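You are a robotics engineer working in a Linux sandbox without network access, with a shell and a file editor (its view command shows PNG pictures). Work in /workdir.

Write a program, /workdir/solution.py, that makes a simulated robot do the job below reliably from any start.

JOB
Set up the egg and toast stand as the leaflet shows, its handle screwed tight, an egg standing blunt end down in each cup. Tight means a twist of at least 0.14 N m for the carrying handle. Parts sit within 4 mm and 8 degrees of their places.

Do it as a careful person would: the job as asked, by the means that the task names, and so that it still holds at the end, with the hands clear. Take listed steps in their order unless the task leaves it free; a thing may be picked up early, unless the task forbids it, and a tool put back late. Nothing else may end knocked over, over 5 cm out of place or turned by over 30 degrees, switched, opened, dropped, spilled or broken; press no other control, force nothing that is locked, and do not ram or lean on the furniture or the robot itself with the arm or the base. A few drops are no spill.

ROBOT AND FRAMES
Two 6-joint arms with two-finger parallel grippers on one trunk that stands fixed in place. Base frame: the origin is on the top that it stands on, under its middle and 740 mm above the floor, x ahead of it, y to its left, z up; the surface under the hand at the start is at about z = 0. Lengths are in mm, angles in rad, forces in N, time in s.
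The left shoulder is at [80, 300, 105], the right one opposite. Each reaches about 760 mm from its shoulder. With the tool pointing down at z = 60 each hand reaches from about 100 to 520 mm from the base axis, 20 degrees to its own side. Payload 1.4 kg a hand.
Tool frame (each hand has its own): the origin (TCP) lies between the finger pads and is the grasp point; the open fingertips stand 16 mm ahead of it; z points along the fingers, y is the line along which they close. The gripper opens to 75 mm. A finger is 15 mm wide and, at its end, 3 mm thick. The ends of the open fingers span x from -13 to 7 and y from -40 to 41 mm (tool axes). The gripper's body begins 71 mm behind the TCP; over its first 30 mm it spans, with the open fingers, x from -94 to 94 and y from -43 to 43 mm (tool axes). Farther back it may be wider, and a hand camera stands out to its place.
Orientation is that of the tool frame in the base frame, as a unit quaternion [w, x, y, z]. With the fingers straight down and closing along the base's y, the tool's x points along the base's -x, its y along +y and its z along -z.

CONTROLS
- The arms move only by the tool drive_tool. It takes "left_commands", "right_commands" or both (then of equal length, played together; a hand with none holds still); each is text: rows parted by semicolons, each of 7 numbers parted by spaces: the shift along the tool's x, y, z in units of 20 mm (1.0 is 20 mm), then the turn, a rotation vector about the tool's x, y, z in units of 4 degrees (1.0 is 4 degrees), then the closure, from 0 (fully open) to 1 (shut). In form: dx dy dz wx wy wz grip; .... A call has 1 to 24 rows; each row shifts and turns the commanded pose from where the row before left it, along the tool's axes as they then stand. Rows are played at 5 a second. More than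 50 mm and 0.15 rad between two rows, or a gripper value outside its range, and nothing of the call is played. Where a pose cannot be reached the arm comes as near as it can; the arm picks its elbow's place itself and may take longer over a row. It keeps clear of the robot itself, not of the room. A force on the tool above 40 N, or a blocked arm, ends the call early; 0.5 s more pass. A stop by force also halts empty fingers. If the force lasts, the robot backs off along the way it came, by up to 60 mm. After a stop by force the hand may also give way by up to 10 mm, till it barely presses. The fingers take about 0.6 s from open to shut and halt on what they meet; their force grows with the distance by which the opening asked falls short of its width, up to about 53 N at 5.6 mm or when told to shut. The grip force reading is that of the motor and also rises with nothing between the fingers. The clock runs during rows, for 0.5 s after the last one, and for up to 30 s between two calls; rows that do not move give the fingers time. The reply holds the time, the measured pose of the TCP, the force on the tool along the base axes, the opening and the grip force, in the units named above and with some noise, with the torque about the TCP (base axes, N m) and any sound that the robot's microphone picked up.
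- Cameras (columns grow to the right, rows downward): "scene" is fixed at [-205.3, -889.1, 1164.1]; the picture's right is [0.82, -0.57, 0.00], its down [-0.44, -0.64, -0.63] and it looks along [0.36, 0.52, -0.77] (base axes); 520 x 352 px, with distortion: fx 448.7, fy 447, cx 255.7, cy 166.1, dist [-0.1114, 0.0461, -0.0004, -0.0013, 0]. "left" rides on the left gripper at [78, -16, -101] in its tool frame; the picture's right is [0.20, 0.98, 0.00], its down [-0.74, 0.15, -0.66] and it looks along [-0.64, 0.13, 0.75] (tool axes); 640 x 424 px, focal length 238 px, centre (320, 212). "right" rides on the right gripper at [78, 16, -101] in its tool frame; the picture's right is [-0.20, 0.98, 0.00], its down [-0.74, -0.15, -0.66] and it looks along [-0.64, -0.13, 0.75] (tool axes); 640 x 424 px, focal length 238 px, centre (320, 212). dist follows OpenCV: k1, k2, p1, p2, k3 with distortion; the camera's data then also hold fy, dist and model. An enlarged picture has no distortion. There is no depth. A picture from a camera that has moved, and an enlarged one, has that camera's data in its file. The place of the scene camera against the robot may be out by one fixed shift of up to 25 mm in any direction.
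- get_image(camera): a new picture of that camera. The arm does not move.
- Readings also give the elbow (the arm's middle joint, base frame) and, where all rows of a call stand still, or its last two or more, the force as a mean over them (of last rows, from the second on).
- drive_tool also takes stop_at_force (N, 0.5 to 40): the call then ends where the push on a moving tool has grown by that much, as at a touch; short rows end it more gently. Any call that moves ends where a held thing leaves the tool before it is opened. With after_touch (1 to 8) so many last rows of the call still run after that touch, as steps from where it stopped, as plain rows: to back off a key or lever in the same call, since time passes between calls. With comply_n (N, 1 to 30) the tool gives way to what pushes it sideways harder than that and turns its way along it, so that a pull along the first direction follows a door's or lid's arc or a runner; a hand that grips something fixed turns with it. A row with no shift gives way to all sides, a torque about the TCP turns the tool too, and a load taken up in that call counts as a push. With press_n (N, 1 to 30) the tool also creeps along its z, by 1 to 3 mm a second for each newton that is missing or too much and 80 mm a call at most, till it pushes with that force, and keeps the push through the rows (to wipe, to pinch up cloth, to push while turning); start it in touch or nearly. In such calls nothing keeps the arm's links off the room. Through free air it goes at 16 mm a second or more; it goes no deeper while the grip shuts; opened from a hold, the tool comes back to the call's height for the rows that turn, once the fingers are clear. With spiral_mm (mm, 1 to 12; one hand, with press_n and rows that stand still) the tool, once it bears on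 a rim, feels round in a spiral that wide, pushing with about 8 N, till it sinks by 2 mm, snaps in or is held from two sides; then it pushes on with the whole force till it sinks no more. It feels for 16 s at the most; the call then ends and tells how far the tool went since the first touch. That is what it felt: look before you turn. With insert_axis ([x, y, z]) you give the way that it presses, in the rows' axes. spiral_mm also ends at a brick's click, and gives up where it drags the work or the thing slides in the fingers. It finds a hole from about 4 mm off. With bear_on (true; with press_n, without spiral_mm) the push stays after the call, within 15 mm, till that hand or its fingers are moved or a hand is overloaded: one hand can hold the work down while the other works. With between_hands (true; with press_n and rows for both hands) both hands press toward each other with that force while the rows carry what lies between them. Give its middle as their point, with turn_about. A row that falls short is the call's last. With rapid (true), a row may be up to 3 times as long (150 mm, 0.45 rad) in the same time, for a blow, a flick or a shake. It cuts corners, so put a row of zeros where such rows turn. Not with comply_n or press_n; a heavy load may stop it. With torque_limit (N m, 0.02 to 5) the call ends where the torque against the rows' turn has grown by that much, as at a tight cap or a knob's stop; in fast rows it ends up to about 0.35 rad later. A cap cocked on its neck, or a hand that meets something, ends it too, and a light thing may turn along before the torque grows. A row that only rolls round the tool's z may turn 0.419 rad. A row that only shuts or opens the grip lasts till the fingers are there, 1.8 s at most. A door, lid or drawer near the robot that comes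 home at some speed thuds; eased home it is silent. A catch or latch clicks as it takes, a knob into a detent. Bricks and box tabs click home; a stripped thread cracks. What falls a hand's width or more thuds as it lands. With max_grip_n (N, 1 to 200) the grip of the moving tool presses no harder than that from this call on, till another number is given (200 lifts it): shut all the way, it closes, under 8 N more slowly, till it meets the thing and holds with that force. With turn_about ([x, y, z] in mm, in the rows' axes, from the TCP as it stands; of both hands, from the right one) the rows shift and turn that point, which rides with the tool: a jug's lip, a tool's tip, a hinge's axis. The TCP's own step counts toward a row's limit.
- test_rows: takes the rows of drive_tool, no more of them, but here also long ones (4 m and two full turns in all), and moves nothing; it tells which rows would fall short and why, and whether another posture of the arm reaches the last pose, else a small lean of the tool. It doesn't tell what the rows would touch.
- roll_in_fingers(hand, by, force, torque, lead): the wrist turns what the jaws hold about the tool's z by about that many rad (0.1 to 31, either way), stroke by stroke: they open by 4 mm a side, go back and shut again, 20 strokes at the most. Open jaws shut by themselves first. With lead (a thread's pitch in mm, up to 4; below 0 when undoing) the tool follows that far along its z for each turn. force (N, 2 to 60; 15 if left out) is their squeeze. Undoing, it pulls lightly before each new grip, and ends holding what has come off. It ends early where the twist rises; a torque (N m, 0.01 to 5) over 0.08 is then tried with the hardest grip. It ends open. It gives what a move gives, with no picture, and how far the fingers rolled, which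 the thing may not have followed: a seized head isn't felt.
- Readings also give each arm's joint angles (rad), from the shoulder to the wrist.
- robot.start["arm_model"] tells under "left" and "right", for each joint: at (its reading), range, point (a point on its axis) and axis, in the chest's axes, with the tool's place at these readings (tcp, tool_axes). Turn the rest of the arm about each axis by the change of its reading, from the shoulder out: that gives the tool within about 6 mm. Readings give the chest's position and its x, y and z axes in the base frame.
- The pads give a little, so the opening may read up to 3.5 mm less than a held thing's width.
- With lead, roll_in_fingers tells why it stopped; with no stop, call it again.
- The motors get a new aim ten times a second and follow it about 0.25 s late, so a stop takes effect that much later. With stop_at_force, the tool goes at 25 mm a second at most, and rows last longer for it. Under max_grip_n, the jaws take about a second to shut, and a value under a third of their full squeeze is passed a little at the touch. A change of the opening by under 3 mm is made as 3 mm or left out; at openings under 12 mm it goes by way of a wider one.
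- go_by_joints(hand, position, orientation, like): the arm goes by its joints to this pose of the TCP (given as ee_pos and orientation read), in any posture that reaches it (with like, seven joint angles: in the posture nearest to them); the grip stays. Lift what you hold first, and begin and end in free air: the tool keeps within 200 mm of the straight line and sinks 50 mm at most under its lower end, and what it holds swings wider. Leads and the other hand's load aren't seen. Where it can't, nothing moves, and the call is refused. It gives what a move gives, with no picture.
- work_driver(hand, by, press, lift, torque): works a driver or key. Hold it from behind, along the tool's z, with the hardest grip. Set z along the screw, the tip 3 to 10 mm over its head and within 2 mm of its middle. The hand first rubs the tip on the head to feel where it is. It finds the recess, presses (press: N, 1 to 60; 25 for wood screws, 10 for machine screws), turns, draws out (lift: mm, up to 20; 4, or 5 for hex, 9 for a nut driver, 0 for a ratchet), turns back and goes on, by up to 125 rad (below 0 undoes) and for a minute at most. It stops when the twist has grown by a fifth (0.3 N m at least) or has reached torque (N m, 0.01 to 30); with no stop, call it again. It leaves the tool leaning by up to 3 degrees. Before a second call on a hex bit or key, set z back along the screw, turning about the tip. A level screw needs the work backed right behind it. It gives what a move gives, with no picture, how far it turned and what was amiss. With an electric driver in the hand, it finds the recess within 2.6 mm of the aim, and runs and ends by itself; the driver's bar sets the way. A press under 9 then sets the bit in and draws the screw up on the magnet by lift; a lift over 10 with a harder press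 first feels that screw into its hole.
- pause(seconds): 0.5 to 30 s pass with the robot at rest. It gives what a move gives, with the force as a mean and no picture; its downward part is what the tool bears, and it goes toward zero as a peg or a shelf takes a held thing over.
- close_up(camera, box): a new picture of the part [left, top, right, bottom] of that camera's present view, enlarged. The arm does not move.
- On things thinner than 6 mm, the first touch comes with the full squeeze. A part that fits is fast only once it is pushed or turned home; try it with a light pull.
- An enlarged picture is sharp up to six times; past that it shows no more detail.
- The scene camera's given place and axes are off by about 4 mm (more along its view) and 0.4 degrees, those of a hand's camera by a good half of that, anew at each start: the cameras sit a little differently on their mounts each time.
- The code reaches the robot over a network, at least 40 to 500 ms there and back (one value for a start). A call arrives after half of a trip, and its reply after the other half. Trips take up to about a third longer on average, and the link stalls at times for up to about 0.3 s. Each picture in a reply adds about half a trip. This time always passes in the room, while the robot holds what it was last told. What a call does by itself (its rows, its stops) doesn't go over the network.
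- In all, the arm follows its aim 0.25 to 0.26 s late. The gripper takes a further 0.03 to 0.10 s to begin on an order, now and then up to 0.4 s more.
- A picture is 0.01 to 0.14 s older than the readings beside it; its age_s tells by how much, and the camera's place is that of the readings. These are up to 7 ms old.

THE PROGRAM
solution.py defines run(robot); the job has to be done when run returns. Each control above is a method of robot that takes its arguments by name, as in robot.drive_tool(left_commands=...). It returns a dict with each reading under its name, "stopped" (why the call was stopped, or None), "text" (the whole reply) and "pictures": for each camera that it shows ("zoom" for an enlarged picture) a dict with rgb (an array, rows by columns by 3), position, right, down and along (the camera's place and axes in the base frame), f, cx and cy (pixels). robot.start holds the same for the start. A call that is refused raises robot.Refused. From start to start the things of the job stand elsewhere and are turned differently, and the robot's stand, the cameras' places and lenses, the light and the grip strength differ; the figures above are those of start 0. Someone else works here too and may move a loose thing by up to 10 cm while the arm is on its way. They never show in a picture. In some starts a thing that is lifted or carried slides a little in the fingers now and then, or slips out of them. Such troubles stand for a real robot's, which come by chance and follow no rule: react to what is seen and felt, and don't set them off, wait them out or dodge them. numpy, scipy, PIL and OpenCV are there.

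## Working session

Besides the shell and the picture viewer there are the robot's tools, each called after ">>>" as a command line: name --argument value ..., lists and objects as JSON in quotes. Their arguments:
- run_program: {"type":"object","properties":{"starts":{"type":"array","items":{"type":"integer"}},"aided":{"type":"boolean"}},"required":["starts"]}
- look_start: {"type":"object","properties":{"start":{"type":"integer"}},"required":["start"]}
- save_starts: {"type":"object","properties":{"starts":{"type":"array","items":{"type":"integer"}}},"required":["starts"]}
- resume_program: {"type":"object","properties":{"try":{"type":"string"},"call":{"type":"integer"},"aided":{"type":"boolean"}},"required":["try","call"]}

Start 0 reads:
time: 0.0
left_ee_pos: [393.0, 294.2, 121.9]
left_orientation: [-0.014, -0.001, 1.0, -0.006]
left_force: [-0.4, -0.6, 0.7]
left_torque: [0.01, 0.02, -0.01]
left_finger_gap: 74.9
left_grasp_force: 0.0
left_joint angles: [0.009, 0.438, 0.0, 1.307, 1.424, 1.559, 0.01]
left_elbow: [191.9, 298.9, 343.9]
right_ee_pos: [274.3, -461.3, 120.6]
right_orientation: [-0.001, 0.003, 1.0, 0.003]
right_force: [0.5, -0.3, -0.1]
right_torque: [-0.01, -0.02, 0.01]
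right_finger_gap: 74.9
right_grasp_force: 0.1
right_joint angles: [-0.56, 0.127, 0.0, 1.707, 1.311, 1.567, -0.553]
right_elbow: [105.0, -327.9, 366.9]
chest position: [0.0, 0.1, 105.0]
chest axes: [[1.0, 0.0, 0.0], [0.0, 1.0, 0.0], [0.0, 0.0, 1.0]]
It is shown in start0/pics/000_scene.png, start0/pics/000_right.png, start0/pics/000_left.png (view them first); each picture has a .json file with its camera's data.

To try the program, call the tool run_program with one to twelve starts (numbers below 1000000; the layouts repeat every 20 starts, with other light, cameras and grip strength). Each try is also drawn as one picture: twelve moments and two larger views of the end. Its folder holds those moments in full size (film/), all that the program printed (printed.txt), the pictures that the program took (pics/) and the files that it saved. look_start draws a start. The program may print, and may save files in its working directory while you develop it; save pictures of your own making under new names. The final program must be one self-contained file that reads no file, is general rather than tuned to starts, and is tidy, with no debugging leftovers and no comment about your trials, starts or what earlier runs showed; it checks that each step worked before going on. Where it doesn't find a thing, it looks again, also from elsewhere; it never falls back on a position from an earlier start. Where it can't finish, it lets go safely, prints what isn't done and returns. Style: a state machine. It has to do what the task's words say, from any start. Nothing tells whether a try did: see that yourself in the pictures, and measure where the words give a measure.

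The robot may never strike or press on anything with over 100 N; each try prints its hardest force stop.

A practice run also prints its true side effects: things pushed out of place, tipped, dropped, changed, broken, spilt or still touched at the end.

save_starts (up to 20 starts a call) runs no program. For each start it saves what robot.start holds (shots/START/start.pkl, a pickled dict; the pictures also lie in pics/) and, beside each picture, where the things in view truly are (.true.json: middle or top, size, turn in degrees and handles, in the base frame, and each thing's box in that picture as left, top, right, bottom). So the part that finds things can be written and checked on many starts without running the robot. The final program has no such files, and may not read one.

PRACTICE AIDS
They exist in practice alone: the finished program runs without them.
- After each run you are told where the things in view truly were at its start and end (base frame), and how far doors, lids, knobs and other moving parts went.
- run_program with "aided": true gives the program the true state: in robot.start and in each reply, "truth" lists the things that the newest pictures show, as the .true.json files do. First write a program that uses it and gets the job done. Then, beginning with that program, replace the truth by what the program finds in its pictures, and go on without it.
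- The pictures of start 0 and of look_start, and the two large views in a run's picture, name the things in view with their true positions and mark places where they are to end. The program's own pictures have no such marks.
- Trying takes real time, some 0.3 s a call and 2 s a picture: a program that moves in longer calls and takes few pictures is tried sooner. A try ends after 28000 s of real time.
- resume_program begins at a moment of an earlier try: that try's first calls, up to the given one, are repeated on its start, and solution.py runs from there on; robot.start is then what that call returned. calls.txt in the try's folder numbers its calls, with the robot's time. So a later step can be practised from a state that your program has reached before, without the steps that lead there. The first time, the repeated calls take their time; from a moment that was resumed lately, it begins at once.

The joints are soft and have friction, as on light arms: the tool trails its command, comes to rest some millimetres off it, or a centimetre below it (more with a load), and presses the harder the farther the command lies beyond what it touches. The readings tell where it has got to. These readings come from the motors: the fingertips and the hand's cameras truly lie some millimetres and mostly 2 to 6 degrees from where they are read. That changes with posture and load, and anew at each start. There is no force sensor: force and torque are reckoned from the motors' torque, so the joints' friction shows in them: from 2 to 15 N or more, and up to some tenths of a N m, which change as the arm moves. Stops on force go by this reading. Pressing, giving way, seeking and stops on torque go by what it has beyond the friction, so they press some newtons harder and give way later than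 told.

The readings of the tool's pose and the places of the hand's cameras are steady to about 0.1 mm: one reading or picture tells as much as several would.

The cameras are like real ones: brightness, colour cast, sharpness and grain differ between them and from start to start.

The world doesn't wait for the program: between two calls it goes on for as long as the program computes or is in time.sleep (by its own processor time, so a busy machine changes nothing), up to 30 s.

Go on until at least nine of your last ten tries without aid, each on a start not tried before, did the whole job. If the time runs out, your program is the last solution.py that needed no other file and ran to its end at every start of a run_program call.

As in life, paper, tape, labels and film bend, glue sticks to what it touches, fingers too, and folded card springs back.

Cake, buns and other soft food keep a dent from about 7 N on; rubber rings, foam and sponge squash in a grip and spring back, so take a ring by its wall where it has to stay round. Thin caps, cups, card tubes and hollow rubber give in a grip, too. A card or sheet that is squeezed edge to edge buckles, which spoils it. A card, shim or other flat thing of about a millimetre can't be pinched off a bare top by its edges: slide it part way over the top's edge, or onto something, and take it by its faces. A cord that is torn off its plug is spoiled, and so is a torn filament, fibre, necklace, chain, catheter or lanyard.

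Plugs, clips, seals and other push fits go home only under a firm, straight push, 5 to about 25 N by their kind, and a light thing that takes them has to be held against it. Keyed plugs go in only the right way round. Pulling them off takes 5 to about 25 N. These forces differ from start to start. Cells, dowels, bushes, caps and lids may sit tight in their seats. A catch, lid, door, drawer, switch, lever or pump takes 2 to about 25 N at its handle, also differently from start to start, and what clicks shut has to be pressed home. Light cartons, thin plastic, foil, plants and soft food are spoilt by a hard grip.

```bash
cd /workdir; ls -laR . | head -50; cat start0/pics/*.json; nproc; free -g; python3 -V; pip list 2>/dev/null
```

```text
.:
total 16
drwxr-xr-x  4 agent agent 4096 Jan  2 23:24 .
drwxr-xr-x 22 root  root  4096 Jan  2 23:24 ..
drwxr-xr-x  2 agent agent 4096 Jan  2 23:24 pics
drwxr-xr-x  3 agent agent 4096 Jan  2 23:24 start0

./pics:
total 8
drwxr-xr-x 2 agent agent 4096 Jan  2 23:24 .
drwxr-xr-x 4 agent agent 4096 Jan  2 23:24 ..

./start0:
total 12
drwxr-xr-x 3 agent agent 4096 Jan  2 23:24 .
drwxr-xr-x 4 agent agent 4096 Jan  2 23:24 ..
drwxr-xr-x 2 agent agent 4096 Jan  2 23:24 pics

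./start0/pics:
total 1024
drwxr-xr-x 2 agent agent   4096 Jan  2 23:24 .
drwxr-xr-x 3 agent agent   4096 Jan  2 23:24 ..
-rw-r--r-- 1 agent agent    194 Jan  1  1970 000_left.json
-rw-r--r-- 1 agent agent 359491 Jan  1  1970 000_left.png
-rw-r--r-- 1 agent agent    194 Jan  1  1970 000_right.json
-rw-r--r-- 1 agent agent 372110 Jan  1  1970 000_right.png
-rw-r--r-- 1 agent agent    278 Jan  1  1970 000_scene.json
-rw-r--r-- 1 agent agent 294716 Jan  1  1970 000_scene.png
{"position": [318.2, 280.4, 223.6], "right": [-0.2052, 0.9787, -0.0067], "down": [0.757, 0.163, 0.6328], "along": [0.6205, 0.1248, -0.7742], "f": 237.5, "cx": 320.0, "cy": 212.0, "age_s": 0.035}{"position": [195.8, -446.6, 222.3], "right": [0.2092, 0.9779, 0.0042], "down": [0.7394, -0.161, 0.6537], "along": [0.64, -0.1336, -0.7567], "f": 237.5, "cx": 320.0, "cy": 212.0, "age_s": 0.035}{"position": [-205.3, -889.1, 1164.1], "right": [0.8207, -0.5713, 0.0], "down": [-0.4427, -0.6359, -0.6322], "along": [0.3611, 0.5188, -0.7748], "f": 448.7, "cx": 255.7, "cy": 166.1, "fy": 447.0, "dist": [-0.1114, 0.0461, -0.0004, -0.0013, 0], "model": "radial", "age_s": 0.071}2
               total        used        free      shared  buff/cache   available
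Mem:               3           0           3           0           0           3
Swap:              0           0           0
Python 3.13.15
```

View /workdir/start0/pics/000_scene.png

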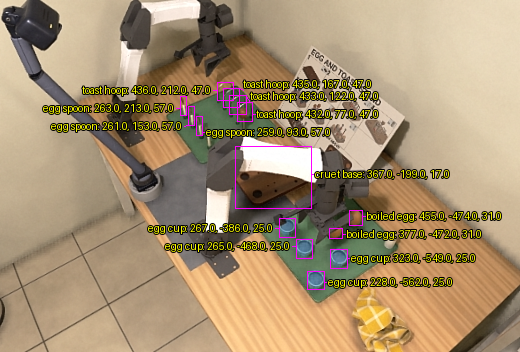

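View /workdir/start0/pics/000_right.png

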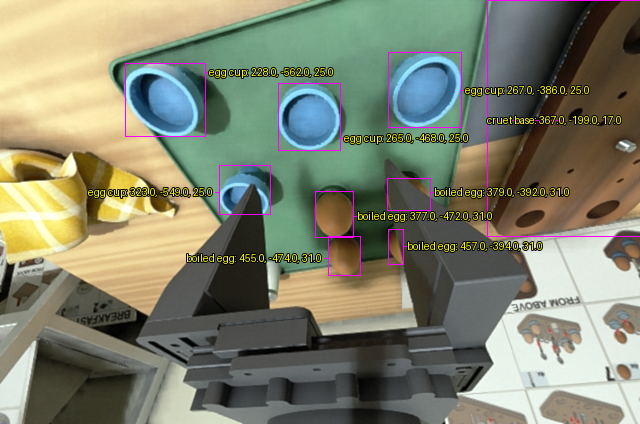

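View /workdir/start0/pics/000_left.png

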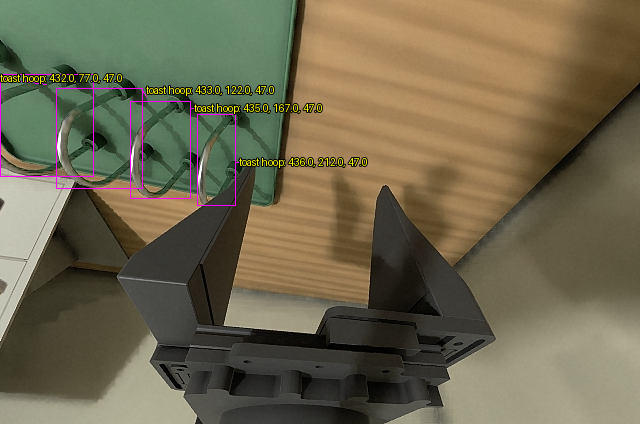

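>>> save_starts --starts '[0,1,2,3,4,5,6,7,8,9,10,11,12,13,14,15,16,17,18,19]'

```text
shots/0: start.pkl, pics/000_scene.true.json, pics/000_right.true.json, pics/000_left.true.json
shots/1: start.pkl, pics/000_scene.true.json, pics/000_right.true.json, pics/000_left.true.json
shots/2: start.pkl, pics/000_scene.true.json, pics/000_right.true.json, pics/000_left.true.json
shots/3: start.pkl, pics/000_scene.true.json, pics/000_right.true.json, pics/000_left.true.json
shots/4: start.pkl, pics/000_scene.true.json, pics/000_right.true.json, pics/000_left.true.json
shots/5: start.pkl, pics/000_scene.true.json, pics/000_right.true.json, pics/000_left.true.json
shots/6: start.pkl, pics/000_scene.true.json, pics/000_right.true.json, pics/000_left.true.json
shots/7: start.pkl, pics/000_scene.true.json, pics/000_right.true.json, pics/000_left.true.json
shots/8: start.pkl, pics/000_scene.true.json, pics/000_right.true.json, pics/000_left.true.json
shots/9: start.pkl, pics/000_scene.true.json, pics/000_right.true.json, pics/000_left.true.json
shots/10: start.pkl, pics/000_scene.true.json, pics/000_right.true.json, pics/000_left.true.json
shots/11: start.pkl, pics/000_scene.true.json, pics/000_right.true.json, pics/000_left.true.json
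shots/12: start.pkl, pics/000_scene.true.json, pics/000_right.true.json, pics/000_left.true.json
shots/13: start.pkl, pics/000_scene.true.json, pics/000_right.true.json, pics/000_left.true.json
shots/14: start.pkl, pics/000_scene.true.json, pics/000_right.true.json, pics/000_left.true.json
shots/15: start.pkl, pics/000_scene.true.json, pics/000_right.true.json, pics/000_left.true.json
shots/16: start.pkl, pics/000_scene.true.json, pics/000_right.true.json, pics/000_left.true.json
shots/17: start.pkl, pics/000_scene.true.json, pics/000_right.true.json, pics/000_left.true.json
shots/18: start.pkl, pics/000_scene.true.json, pics/000_right.true.json, pics/000_left.true.json
shots/19: start.pkl, pics/000_scene.true.json, pics/000_right.true.json, pics/000_left.true.json
```

```bash
cd /workdir; ls -R shots | head -40; python3 -c "
import numpy, scipy, PIL, cv2; print(numpy.__version__, scipy.__version__, PIL.__version__, cv2.__version__)"; python3 -c "help('modules')" 2>/dev/null | tail -80; which gcc g++ cc
```

```text
shots:
0
1
10
11
12
13
14
15
16
17
18
19
2
3
4
5
6
7
8
9

shots/0:
pics
start.pkl

shots/0/pics:
000_left.json
000_left.png
000_left.true.json
000_right.json
000_right.png
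000_right.true.json
000_scene.json
000_scene.png
000_scene.true.json

shots/1:
pics
start.pkl
2.3.5 1.16.1 12.3.0 4.12.0
__future__          _string             fileinput           resource
__hello__           _strptime           fnmatch             rlcompleter
__phello__          _struct             fractions           robot_link
_abc                _suggestions        fsspec              runpy
_aix_support        _symtable           ftplib              sched
_android_support    _sysconfig          functools           scipy
_apple_support      _sysconfigdata__linux_x86_64-linux-gnu gc                  secrets
_ast                _testbuffer         genericpath         select
_asyncio            _testcapi           getopt              selectors
_bisect             _testclinic         getpass             shelve
_blake2             _testclinic_limited gettext             shlex
_bz2                _testexternalinspection glfw                shutil
_codecs             _testimportmultiple glob                signal
_codecs_cn          _testinternalcapi   graphlib            site
_codecs_hk          _testlimitedcapi    grp                 smtplib
_codecs_iso2022     _testmultiphase     gzip                socket
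_codecs_jp          _testsinglephase    hashlib             socketserver
_codecs_kr          _thread             heapq               sqlite3
_codecs_tw          _threading_local    hmac                sre_compile
_collections        _tokenize           html                sre_constants
_collections_abc    _tracemalloc        http                sre_parse
_colorize           _typing             idlelib             ssl
_compat_pickle      _uuid               imaplib             stat
_compression        _warnings           importlib           statistics
_contextvars        _weakref            importlib_resources string
_csv                _weakrefset         inspect             stringprep
_ctypes             _xxtestfuzz         io                  struct
_ctypes_test        _zoneinfo           ipaddress           subprocess
_curses             abc                 itertools           symtable
_curses_panel       absl                json                sys
_datetime           antigravity         keyword             sysconfig
_dbm                argparse            linecache           syslog
_decimal            array               locale              tabnanny
_elementtree        ast                 logging             tarfile
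_functools          asyncio             lzma                tempfile
_gdbm               atexit              mailbox             termios
_hashlib            base64              marshal             test
_heapq              bdb                 math                textwrap
_imp                binascii            mimetypes           this
_interpchannels     bisect              mmap                threading
_interpqueues       builtins            modulefinder        time
_interpreters       bz2                 mujoco              timeit
_io                 cProfile            multiprocessing     tkinter
_ios_support        calendar            netrc               token
_json               cmath               ntpath              tokenize
_locale             cmd                 nturl2path          tomllib
_lsprof             code                numbers             trace
_lzma               codecs              numpy               traceback
_markupbase         codeop              opcode              tracemalloc
_md5                collections         operator            tty
_multibytecodec     colorsys            optparse            turtle
_multiprocessing    compileall          os                  turtledemo
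_opcode             concurrent          pathlib             types
_opcode_metadata    configparser        pdb                 typing
_operator           contextlib          pickle              typing_extensions
_osx_support        contextvars         pickletools         unicodedata
_pickle             copy                pkgutil             unittest
_posixshmem         copyreg             platform            urllib
_posixsubprocess    csv                 plistlib            uuid
_py_abc             ctypes              poplib              venv
_pydatetime         curses              posix               warnings
_pydecimal          cv2                 posixpath           wave
_pyio               dataclasses         pprint              weakref
_pylong             datetime            profile             webbrowser
_pyrepl             dbm                 pstats              wsgiref
_queue              decimal             pty                 xml
_random             difflib             pwd                 xmlrpc
_sha1               dis                 py_compile          xxlimited
_sha2               doctest             pyclbr              xxlimited_35
_sha3               email               pydoc               xxsubtype
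_signal             encodings           pydoc_data          zipapp
_sitebuiltins       ensurepip           pyexpat             zipfile
_socket             enum                queue               zipimport
_sqlite3            errno               quopri              zipp
_sre                etils               random              zlib
_ssl                faulthandler        re                  zoneinfo

Enter any module name to get more help.  Or, type "modules spam" to search
for modules whose name or summary contain the string "spam".
which: no gcc in (/usr/local/sbin:/usr/local/bin:/usr/sbin:/usr/bin:/sbin:/bin)
which: no g++ in (/usr/local/sbin:/usr/local/bin:/usr/sbin:/usr/bin:/sbin:/bin)
which: no cc in (/usr/local/sbin:/usr/local/bin:/usr/sbin:/usr/bin:/sbin:/bin)
```

```bash
cd /workdir; cat shots/0/pics/000_scene.true.json; echo; python3 -c "
import pickle
d=pickle.load(open('shots/0/start.pkl','rb'))
for k,v in d.items():
    if k=='pictures':
        for c,p in v.items(): print(c,{a:(b if a!='rgb' else b.shape) for a,b in p.items()})
    else: print(k,repr(v))
"
```

```text
{"time_s": 0.0, "things": [{"name": "cruet base", "centre": [367.0, -199.0, 17.0], "size": [246.0, 152.0, 34.0], "yaw": 175.0, "tilt": 0, "foot_top_z": [0.0, 34.0], "box": [235, 146, 311, 208]}, {"name": "toast hoop", "centre": [436.0, 212.0, 47.0], "size": [5.0, 66.0, 85.0], "yaw": -92.0, "tilt": 0, "foot_top_z": [4.0, 89.0], "box": [217, 82, 233, 100]}, {"name": "egg cup", "centre": [267.0, -386.0, 25.0], "size": [45.0, 45.0, 42.0], "yaw": -92.0, "tilt": 0, "foot_top_z": [4.0, 46.0], "box": [279, 218, 295, 237]}, {"name": "boiled egg", "centre": [457.0, -394.0, 31.0], "size": [42.0, 42.0, 54.0], "yaw": -92.0, "tilt": 0, "foot_top_z": [4.0, 59.0]}, {"name": "egg spoon", "centre": [263.0, 213.0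, 57.0], "size": [24.0, 9.0, 105.0], "yaw": -92.0, "tilt": 0, "foot_top_z": [4.0, 109.0], "box": [180, 96, 186, 115]}, {"name": "toast hoop", "centre": [435.0, 167.0, 47.0], "size": [5.0, 66.0, 85.0], "yaw": -92.0, "tilt": 0, "foot_top_z": [4.0, 89.0], "box": [223, 88, 239, 107]}, {"name": "egg cup", "centre": [265.0, -468.0, 25.0], "size": [45.0, 45.0, 42.0], "yaw": -92.0, "tilt": 0, "foot_top_z": [4.0, 46.0], "box": [296, 239, 312, 258]}, {"name": "boiled egg", "centre": [379.0, -392.0, 31.0], "size": [42.0, 42.0, 54.0], "yaw": -92.0, "tilt": 0, "foot_top_z": [4.0, 59.0]}, {"name": "egg spoon", "centre": [261.0, 153.0, 57.0], "size": [24.0, 9.0, 105.0], "yaw": -92.0, "tilt": 0, "foot_top_z": [4.0, 109.0], "box": [188, 106, 194, 125]}, {"name": "toast hoop", "centre": [433.0, 122.0, 47.0], "size": [5.0, 66.0, 85.0], "yaw": -92.0, "tilt": 0, "foot_top_z": [4.0, 89.0], "box": [229, 95, 246, 114]}, {"name": "egg cup", "centre": [228.0, -562.0, 25.0], "size": [45.0, 45.0, 42.0], "yaw": -155.0, "tilt": 0, "foot_top_z": [4.0, 46.0], "box": [307, 271, 324, 289]}, {"name": "boiled egg", "centre": [455.0, -474.0, 31.0], "size": [42.0, 42.0, 54.0], "yaw": -92.0, "tilt": 0, "foot_top_z": [4.0, 59.0], "box": [349, 210, 362, 225]}, {"name": "egg spoon", "centre": [259.0, 93.0, 57.0], "size": [24.0, 9.0, 105.0], "yaw": -92.0, "tilt": 0, "foot_top_z": [4.0, 109.0], "box": [196, 116, 202, 135]}, {"name": "toast hoop", "centre": [432.0, 77.0, 47.0], "size": [5.0, 66.0, 85.0], "yaw": -92.0, "tilt": 0, "foot_top_z": [4.0, 89.0], "box": [237, 102, 252, 121]}, {"name": "egg cup", "centre": [323.0, -549.0, 25.0], "size": [45.0, 45.0, 42.0], "yaw": -9.0, "tilt": 0, "foot_top_z": [4.0, 46.0], "box": [330, 249, 347, 268]}, {"name": "boiled egg", "centre": [377.0, -472.0, 31.0], "size": [42.0, 42.0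, 54.0], "yaw": -92.0, "tilt": 0, "foot_top_z": [4.0, 59.0], "box": [329, 228, 342, 238]}]}
stopped None
text 'time: 0.0\nleft_ee_pos: [393.0, 294.2, 121.9]\nleft_orientation: [-0.014, -0.001, 1.0, -0.006]\nleft_force: [-0.4, -0.6, 0.7]\nleft_torque: [0.01, 0.02, -0.01]\nleft_finger_gap: 74.9\nleft_grasp_force: 0.0\nleft_joint angles: [0.009, 0.438, 0.0, 1.307, 1.424, 1.559, 0.01]\nleft_elbow: [191.9, 298.9, 343.9]\nright_ee_pos: [274.3, -461.3, 120.6]\nright_orientation: [-0.001, 0.003, 1.0, 0.003]\nright_force: [0.5, -0.3, -0.1]\nright_torque: [-0.01, -0.02, 0.01]\nright_finger_gap: 74.9\nright_grasp_force: 0.1\nright_joint angles: [-0.56, 0.127, 0.0, 1.707, 1.311, 1.567, -0.553]\nright_elbow: [105.0, -327.9, 366.9]\nchest position: [0.0, 0.1, 105.0]\nchest axes: [[1.0, 0.0, 0.0], [0.0, 1.0, 0.0], [0.0, 0.0, 1.0]]'
time 0.0
left_ee_pos [393.0, 294.2, 121.9]
left_orientation [-0.014, -0.001, 1.0, -0.006]
left_force [-0.4, -0.6, 0.7]
left_torque [0.01, 0.02, -0.01]
left_finger_gap 74.9
left_grasp_force 0.0
left_joint angles [0.009, 0.438, 0.0, 1.307, 1.424, 1.559, 0.01]
left_elbow [191.9, 298.9, 343.9]
right_ee_pos [274.3, -461.3, 120.6]
right_orientation [-0.001, 0.003, 1.0, 0.003]
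right_force [0.5, -0.3, -0.1]
right_torque [-0.01, -0.02, 0.01]
right_finger_gap 74.9
right_grasp_force 0.1
right_joint angles [-0.56, 0.127, 0.0, 1.707, 1.311, 1.567, -0.553]
right_elbow [105.0, -327.9, 366.9]
chest position [0.0, 0.1, 105.0]
chest axes [[1.0, 0.0, 0.0], [0.0, 1.0, 0.0], [0.0, 0.0, 1.0]]
scene {'position': array([-205.3, -889.1, 1164.1]), 'right': array([ 0.8207, -0.5713,  0.    ]), 'down': array([-0.4427, -0.6359, -0.6322]), 'along': array([ 0.3611,  0.5188, -0.7748]), 'f': 448.7, 'cx': 255.7, 'cy': 166.1, 'fy': 447.0, 'dist': array([-0.1114,  0.0461, -0.0004, -0.0013,  0.    ]), 'model': 'radial', 'age_s': 0.071, 'rgb': (352, 520, 3)}
right {'position': array([ 195.8, -446.6,  222.3]), 'right': array([0.2092, 0.9779, 0.0042]), 'down': array([ 0.7394, -0.161 ,  0.6537]), 'along': array([ 0.64  , -0.1336, -0.7567]), 'f': 237.5, 'cx': 320.0, 'cy': 212.0, 'age_s': 0.035, 'rgb': (424, 640, 3)}
left {'position': array([318.2, 280.4, 223.6]), 'right': array([-0.2052,  0.9787, -0.0067]), 'down': array([0.757 , 0.163 , 0.6328]), 'along': array([ 0.6205,  0.1248, -0.7742]), 'f': 237.5, 'cx': 320.0, 'cy': 212.0, 'age_s': 0.035, 'rgb': (424, 640, 3)}
arm_model {'left': {'at': [0.00908, 0.43755, 0.0, 1.30778, 1.42436, 1.55806, 0.01012], 'range': [[-2.58309, 3.01942], [-1.53589, 2.05949], [0.0, 0.0], [0.03491, 3.05433], [-1.53589, 1.53589], [0.03491, 3.10669], [-2.05949, 2.05949]], 'point': [[60.0, 300.0, -40.9], [80.0, 299.8, 0.0], [80.0, 299.8, 0.0], [191.9, 298.8, 239.2], [443.6, 296.5, 255.7], [481.0, 296.2, 180.6], [440.5, 296.1, 146.5]], 'axis': [[0.0, 0.0, -1.0], [0.0091, 1.0, 0.0], [0.0, 0.0, 0.0], [0.0091, 1.0, 0.0], [0.0091, 1.0, 0.0], [0.9996, -0.0091, -0.0281], [0.0282, 0.0126, 0.9995]], 'slides': [False, False, False, False, False, False, False], 'tcp':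 [392.8, 294.4, 16.8], 'tool_axes': [[-0.9996, -0.0011, 0.0283], [-0.0015, 0.9999, -0.0125], [-0.0282, -0.0126, -0.9995]]}, 'right': {'at': [-0.56095, 0.12741, 0.0, 1.70763, 1.31074, 1.56748, -0.55397], 'range': [[-2.58309, 3.01942], [-1.53589, 2.05949], [0.0, 0.0], [0.03491, 3.05433], [-1.53589, 1.53589], [0.03491, 3.10669], [-2.05949, 2.05949]], 'point': [[60.0, -300.0, -40.9], [76.9, -310.6, 0.0], [76.9, -310.6, 0.0], [105.4, -328.5, 261.9], [318.9, -462.6, 255.8], [352.0, -483.5, 181.6], [318.5, -462.3, 146.5]], 'axis': [[0.0, 0.0, 1.0], [0.532, 0.8467, 0.0], [0.0, 0.0, 0.0], [0.532, 0.8467, 0.0], [0.532, 0.8467, 0.0], [-0.8467, 0.532, 0.0043], [-0.0019, 0.005, -1.0]], 'slides': [False, False, False, False, False, False, False], 'tcp': [274.3, -461.3, 15.6], 'tool_axes': [[-1.0, 0.0071, 0.0019], [0.0071, 1.0, 0.005], [-0.0019, 0.005, -1.0]]}}
```

```bash
cd /workdir; mkdir -p v; python3 -c "
import cv2, numpy as np
for g in range(5):
    ims=[cv2.resize(cv2.imread(f'shots/{i}/pics/000_scene.png'),None,fx=1.8,fy=1.8,interpolation=cv2.INTER_CUBIC) for i in range(g*4,g*4+4)]
    cv2.imwrite(f'v/sc{g}.png',np.vstack([np.hstack(ims[:2]),np.hstack(ims[2:])]))
"
```

```text
(no output)
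```

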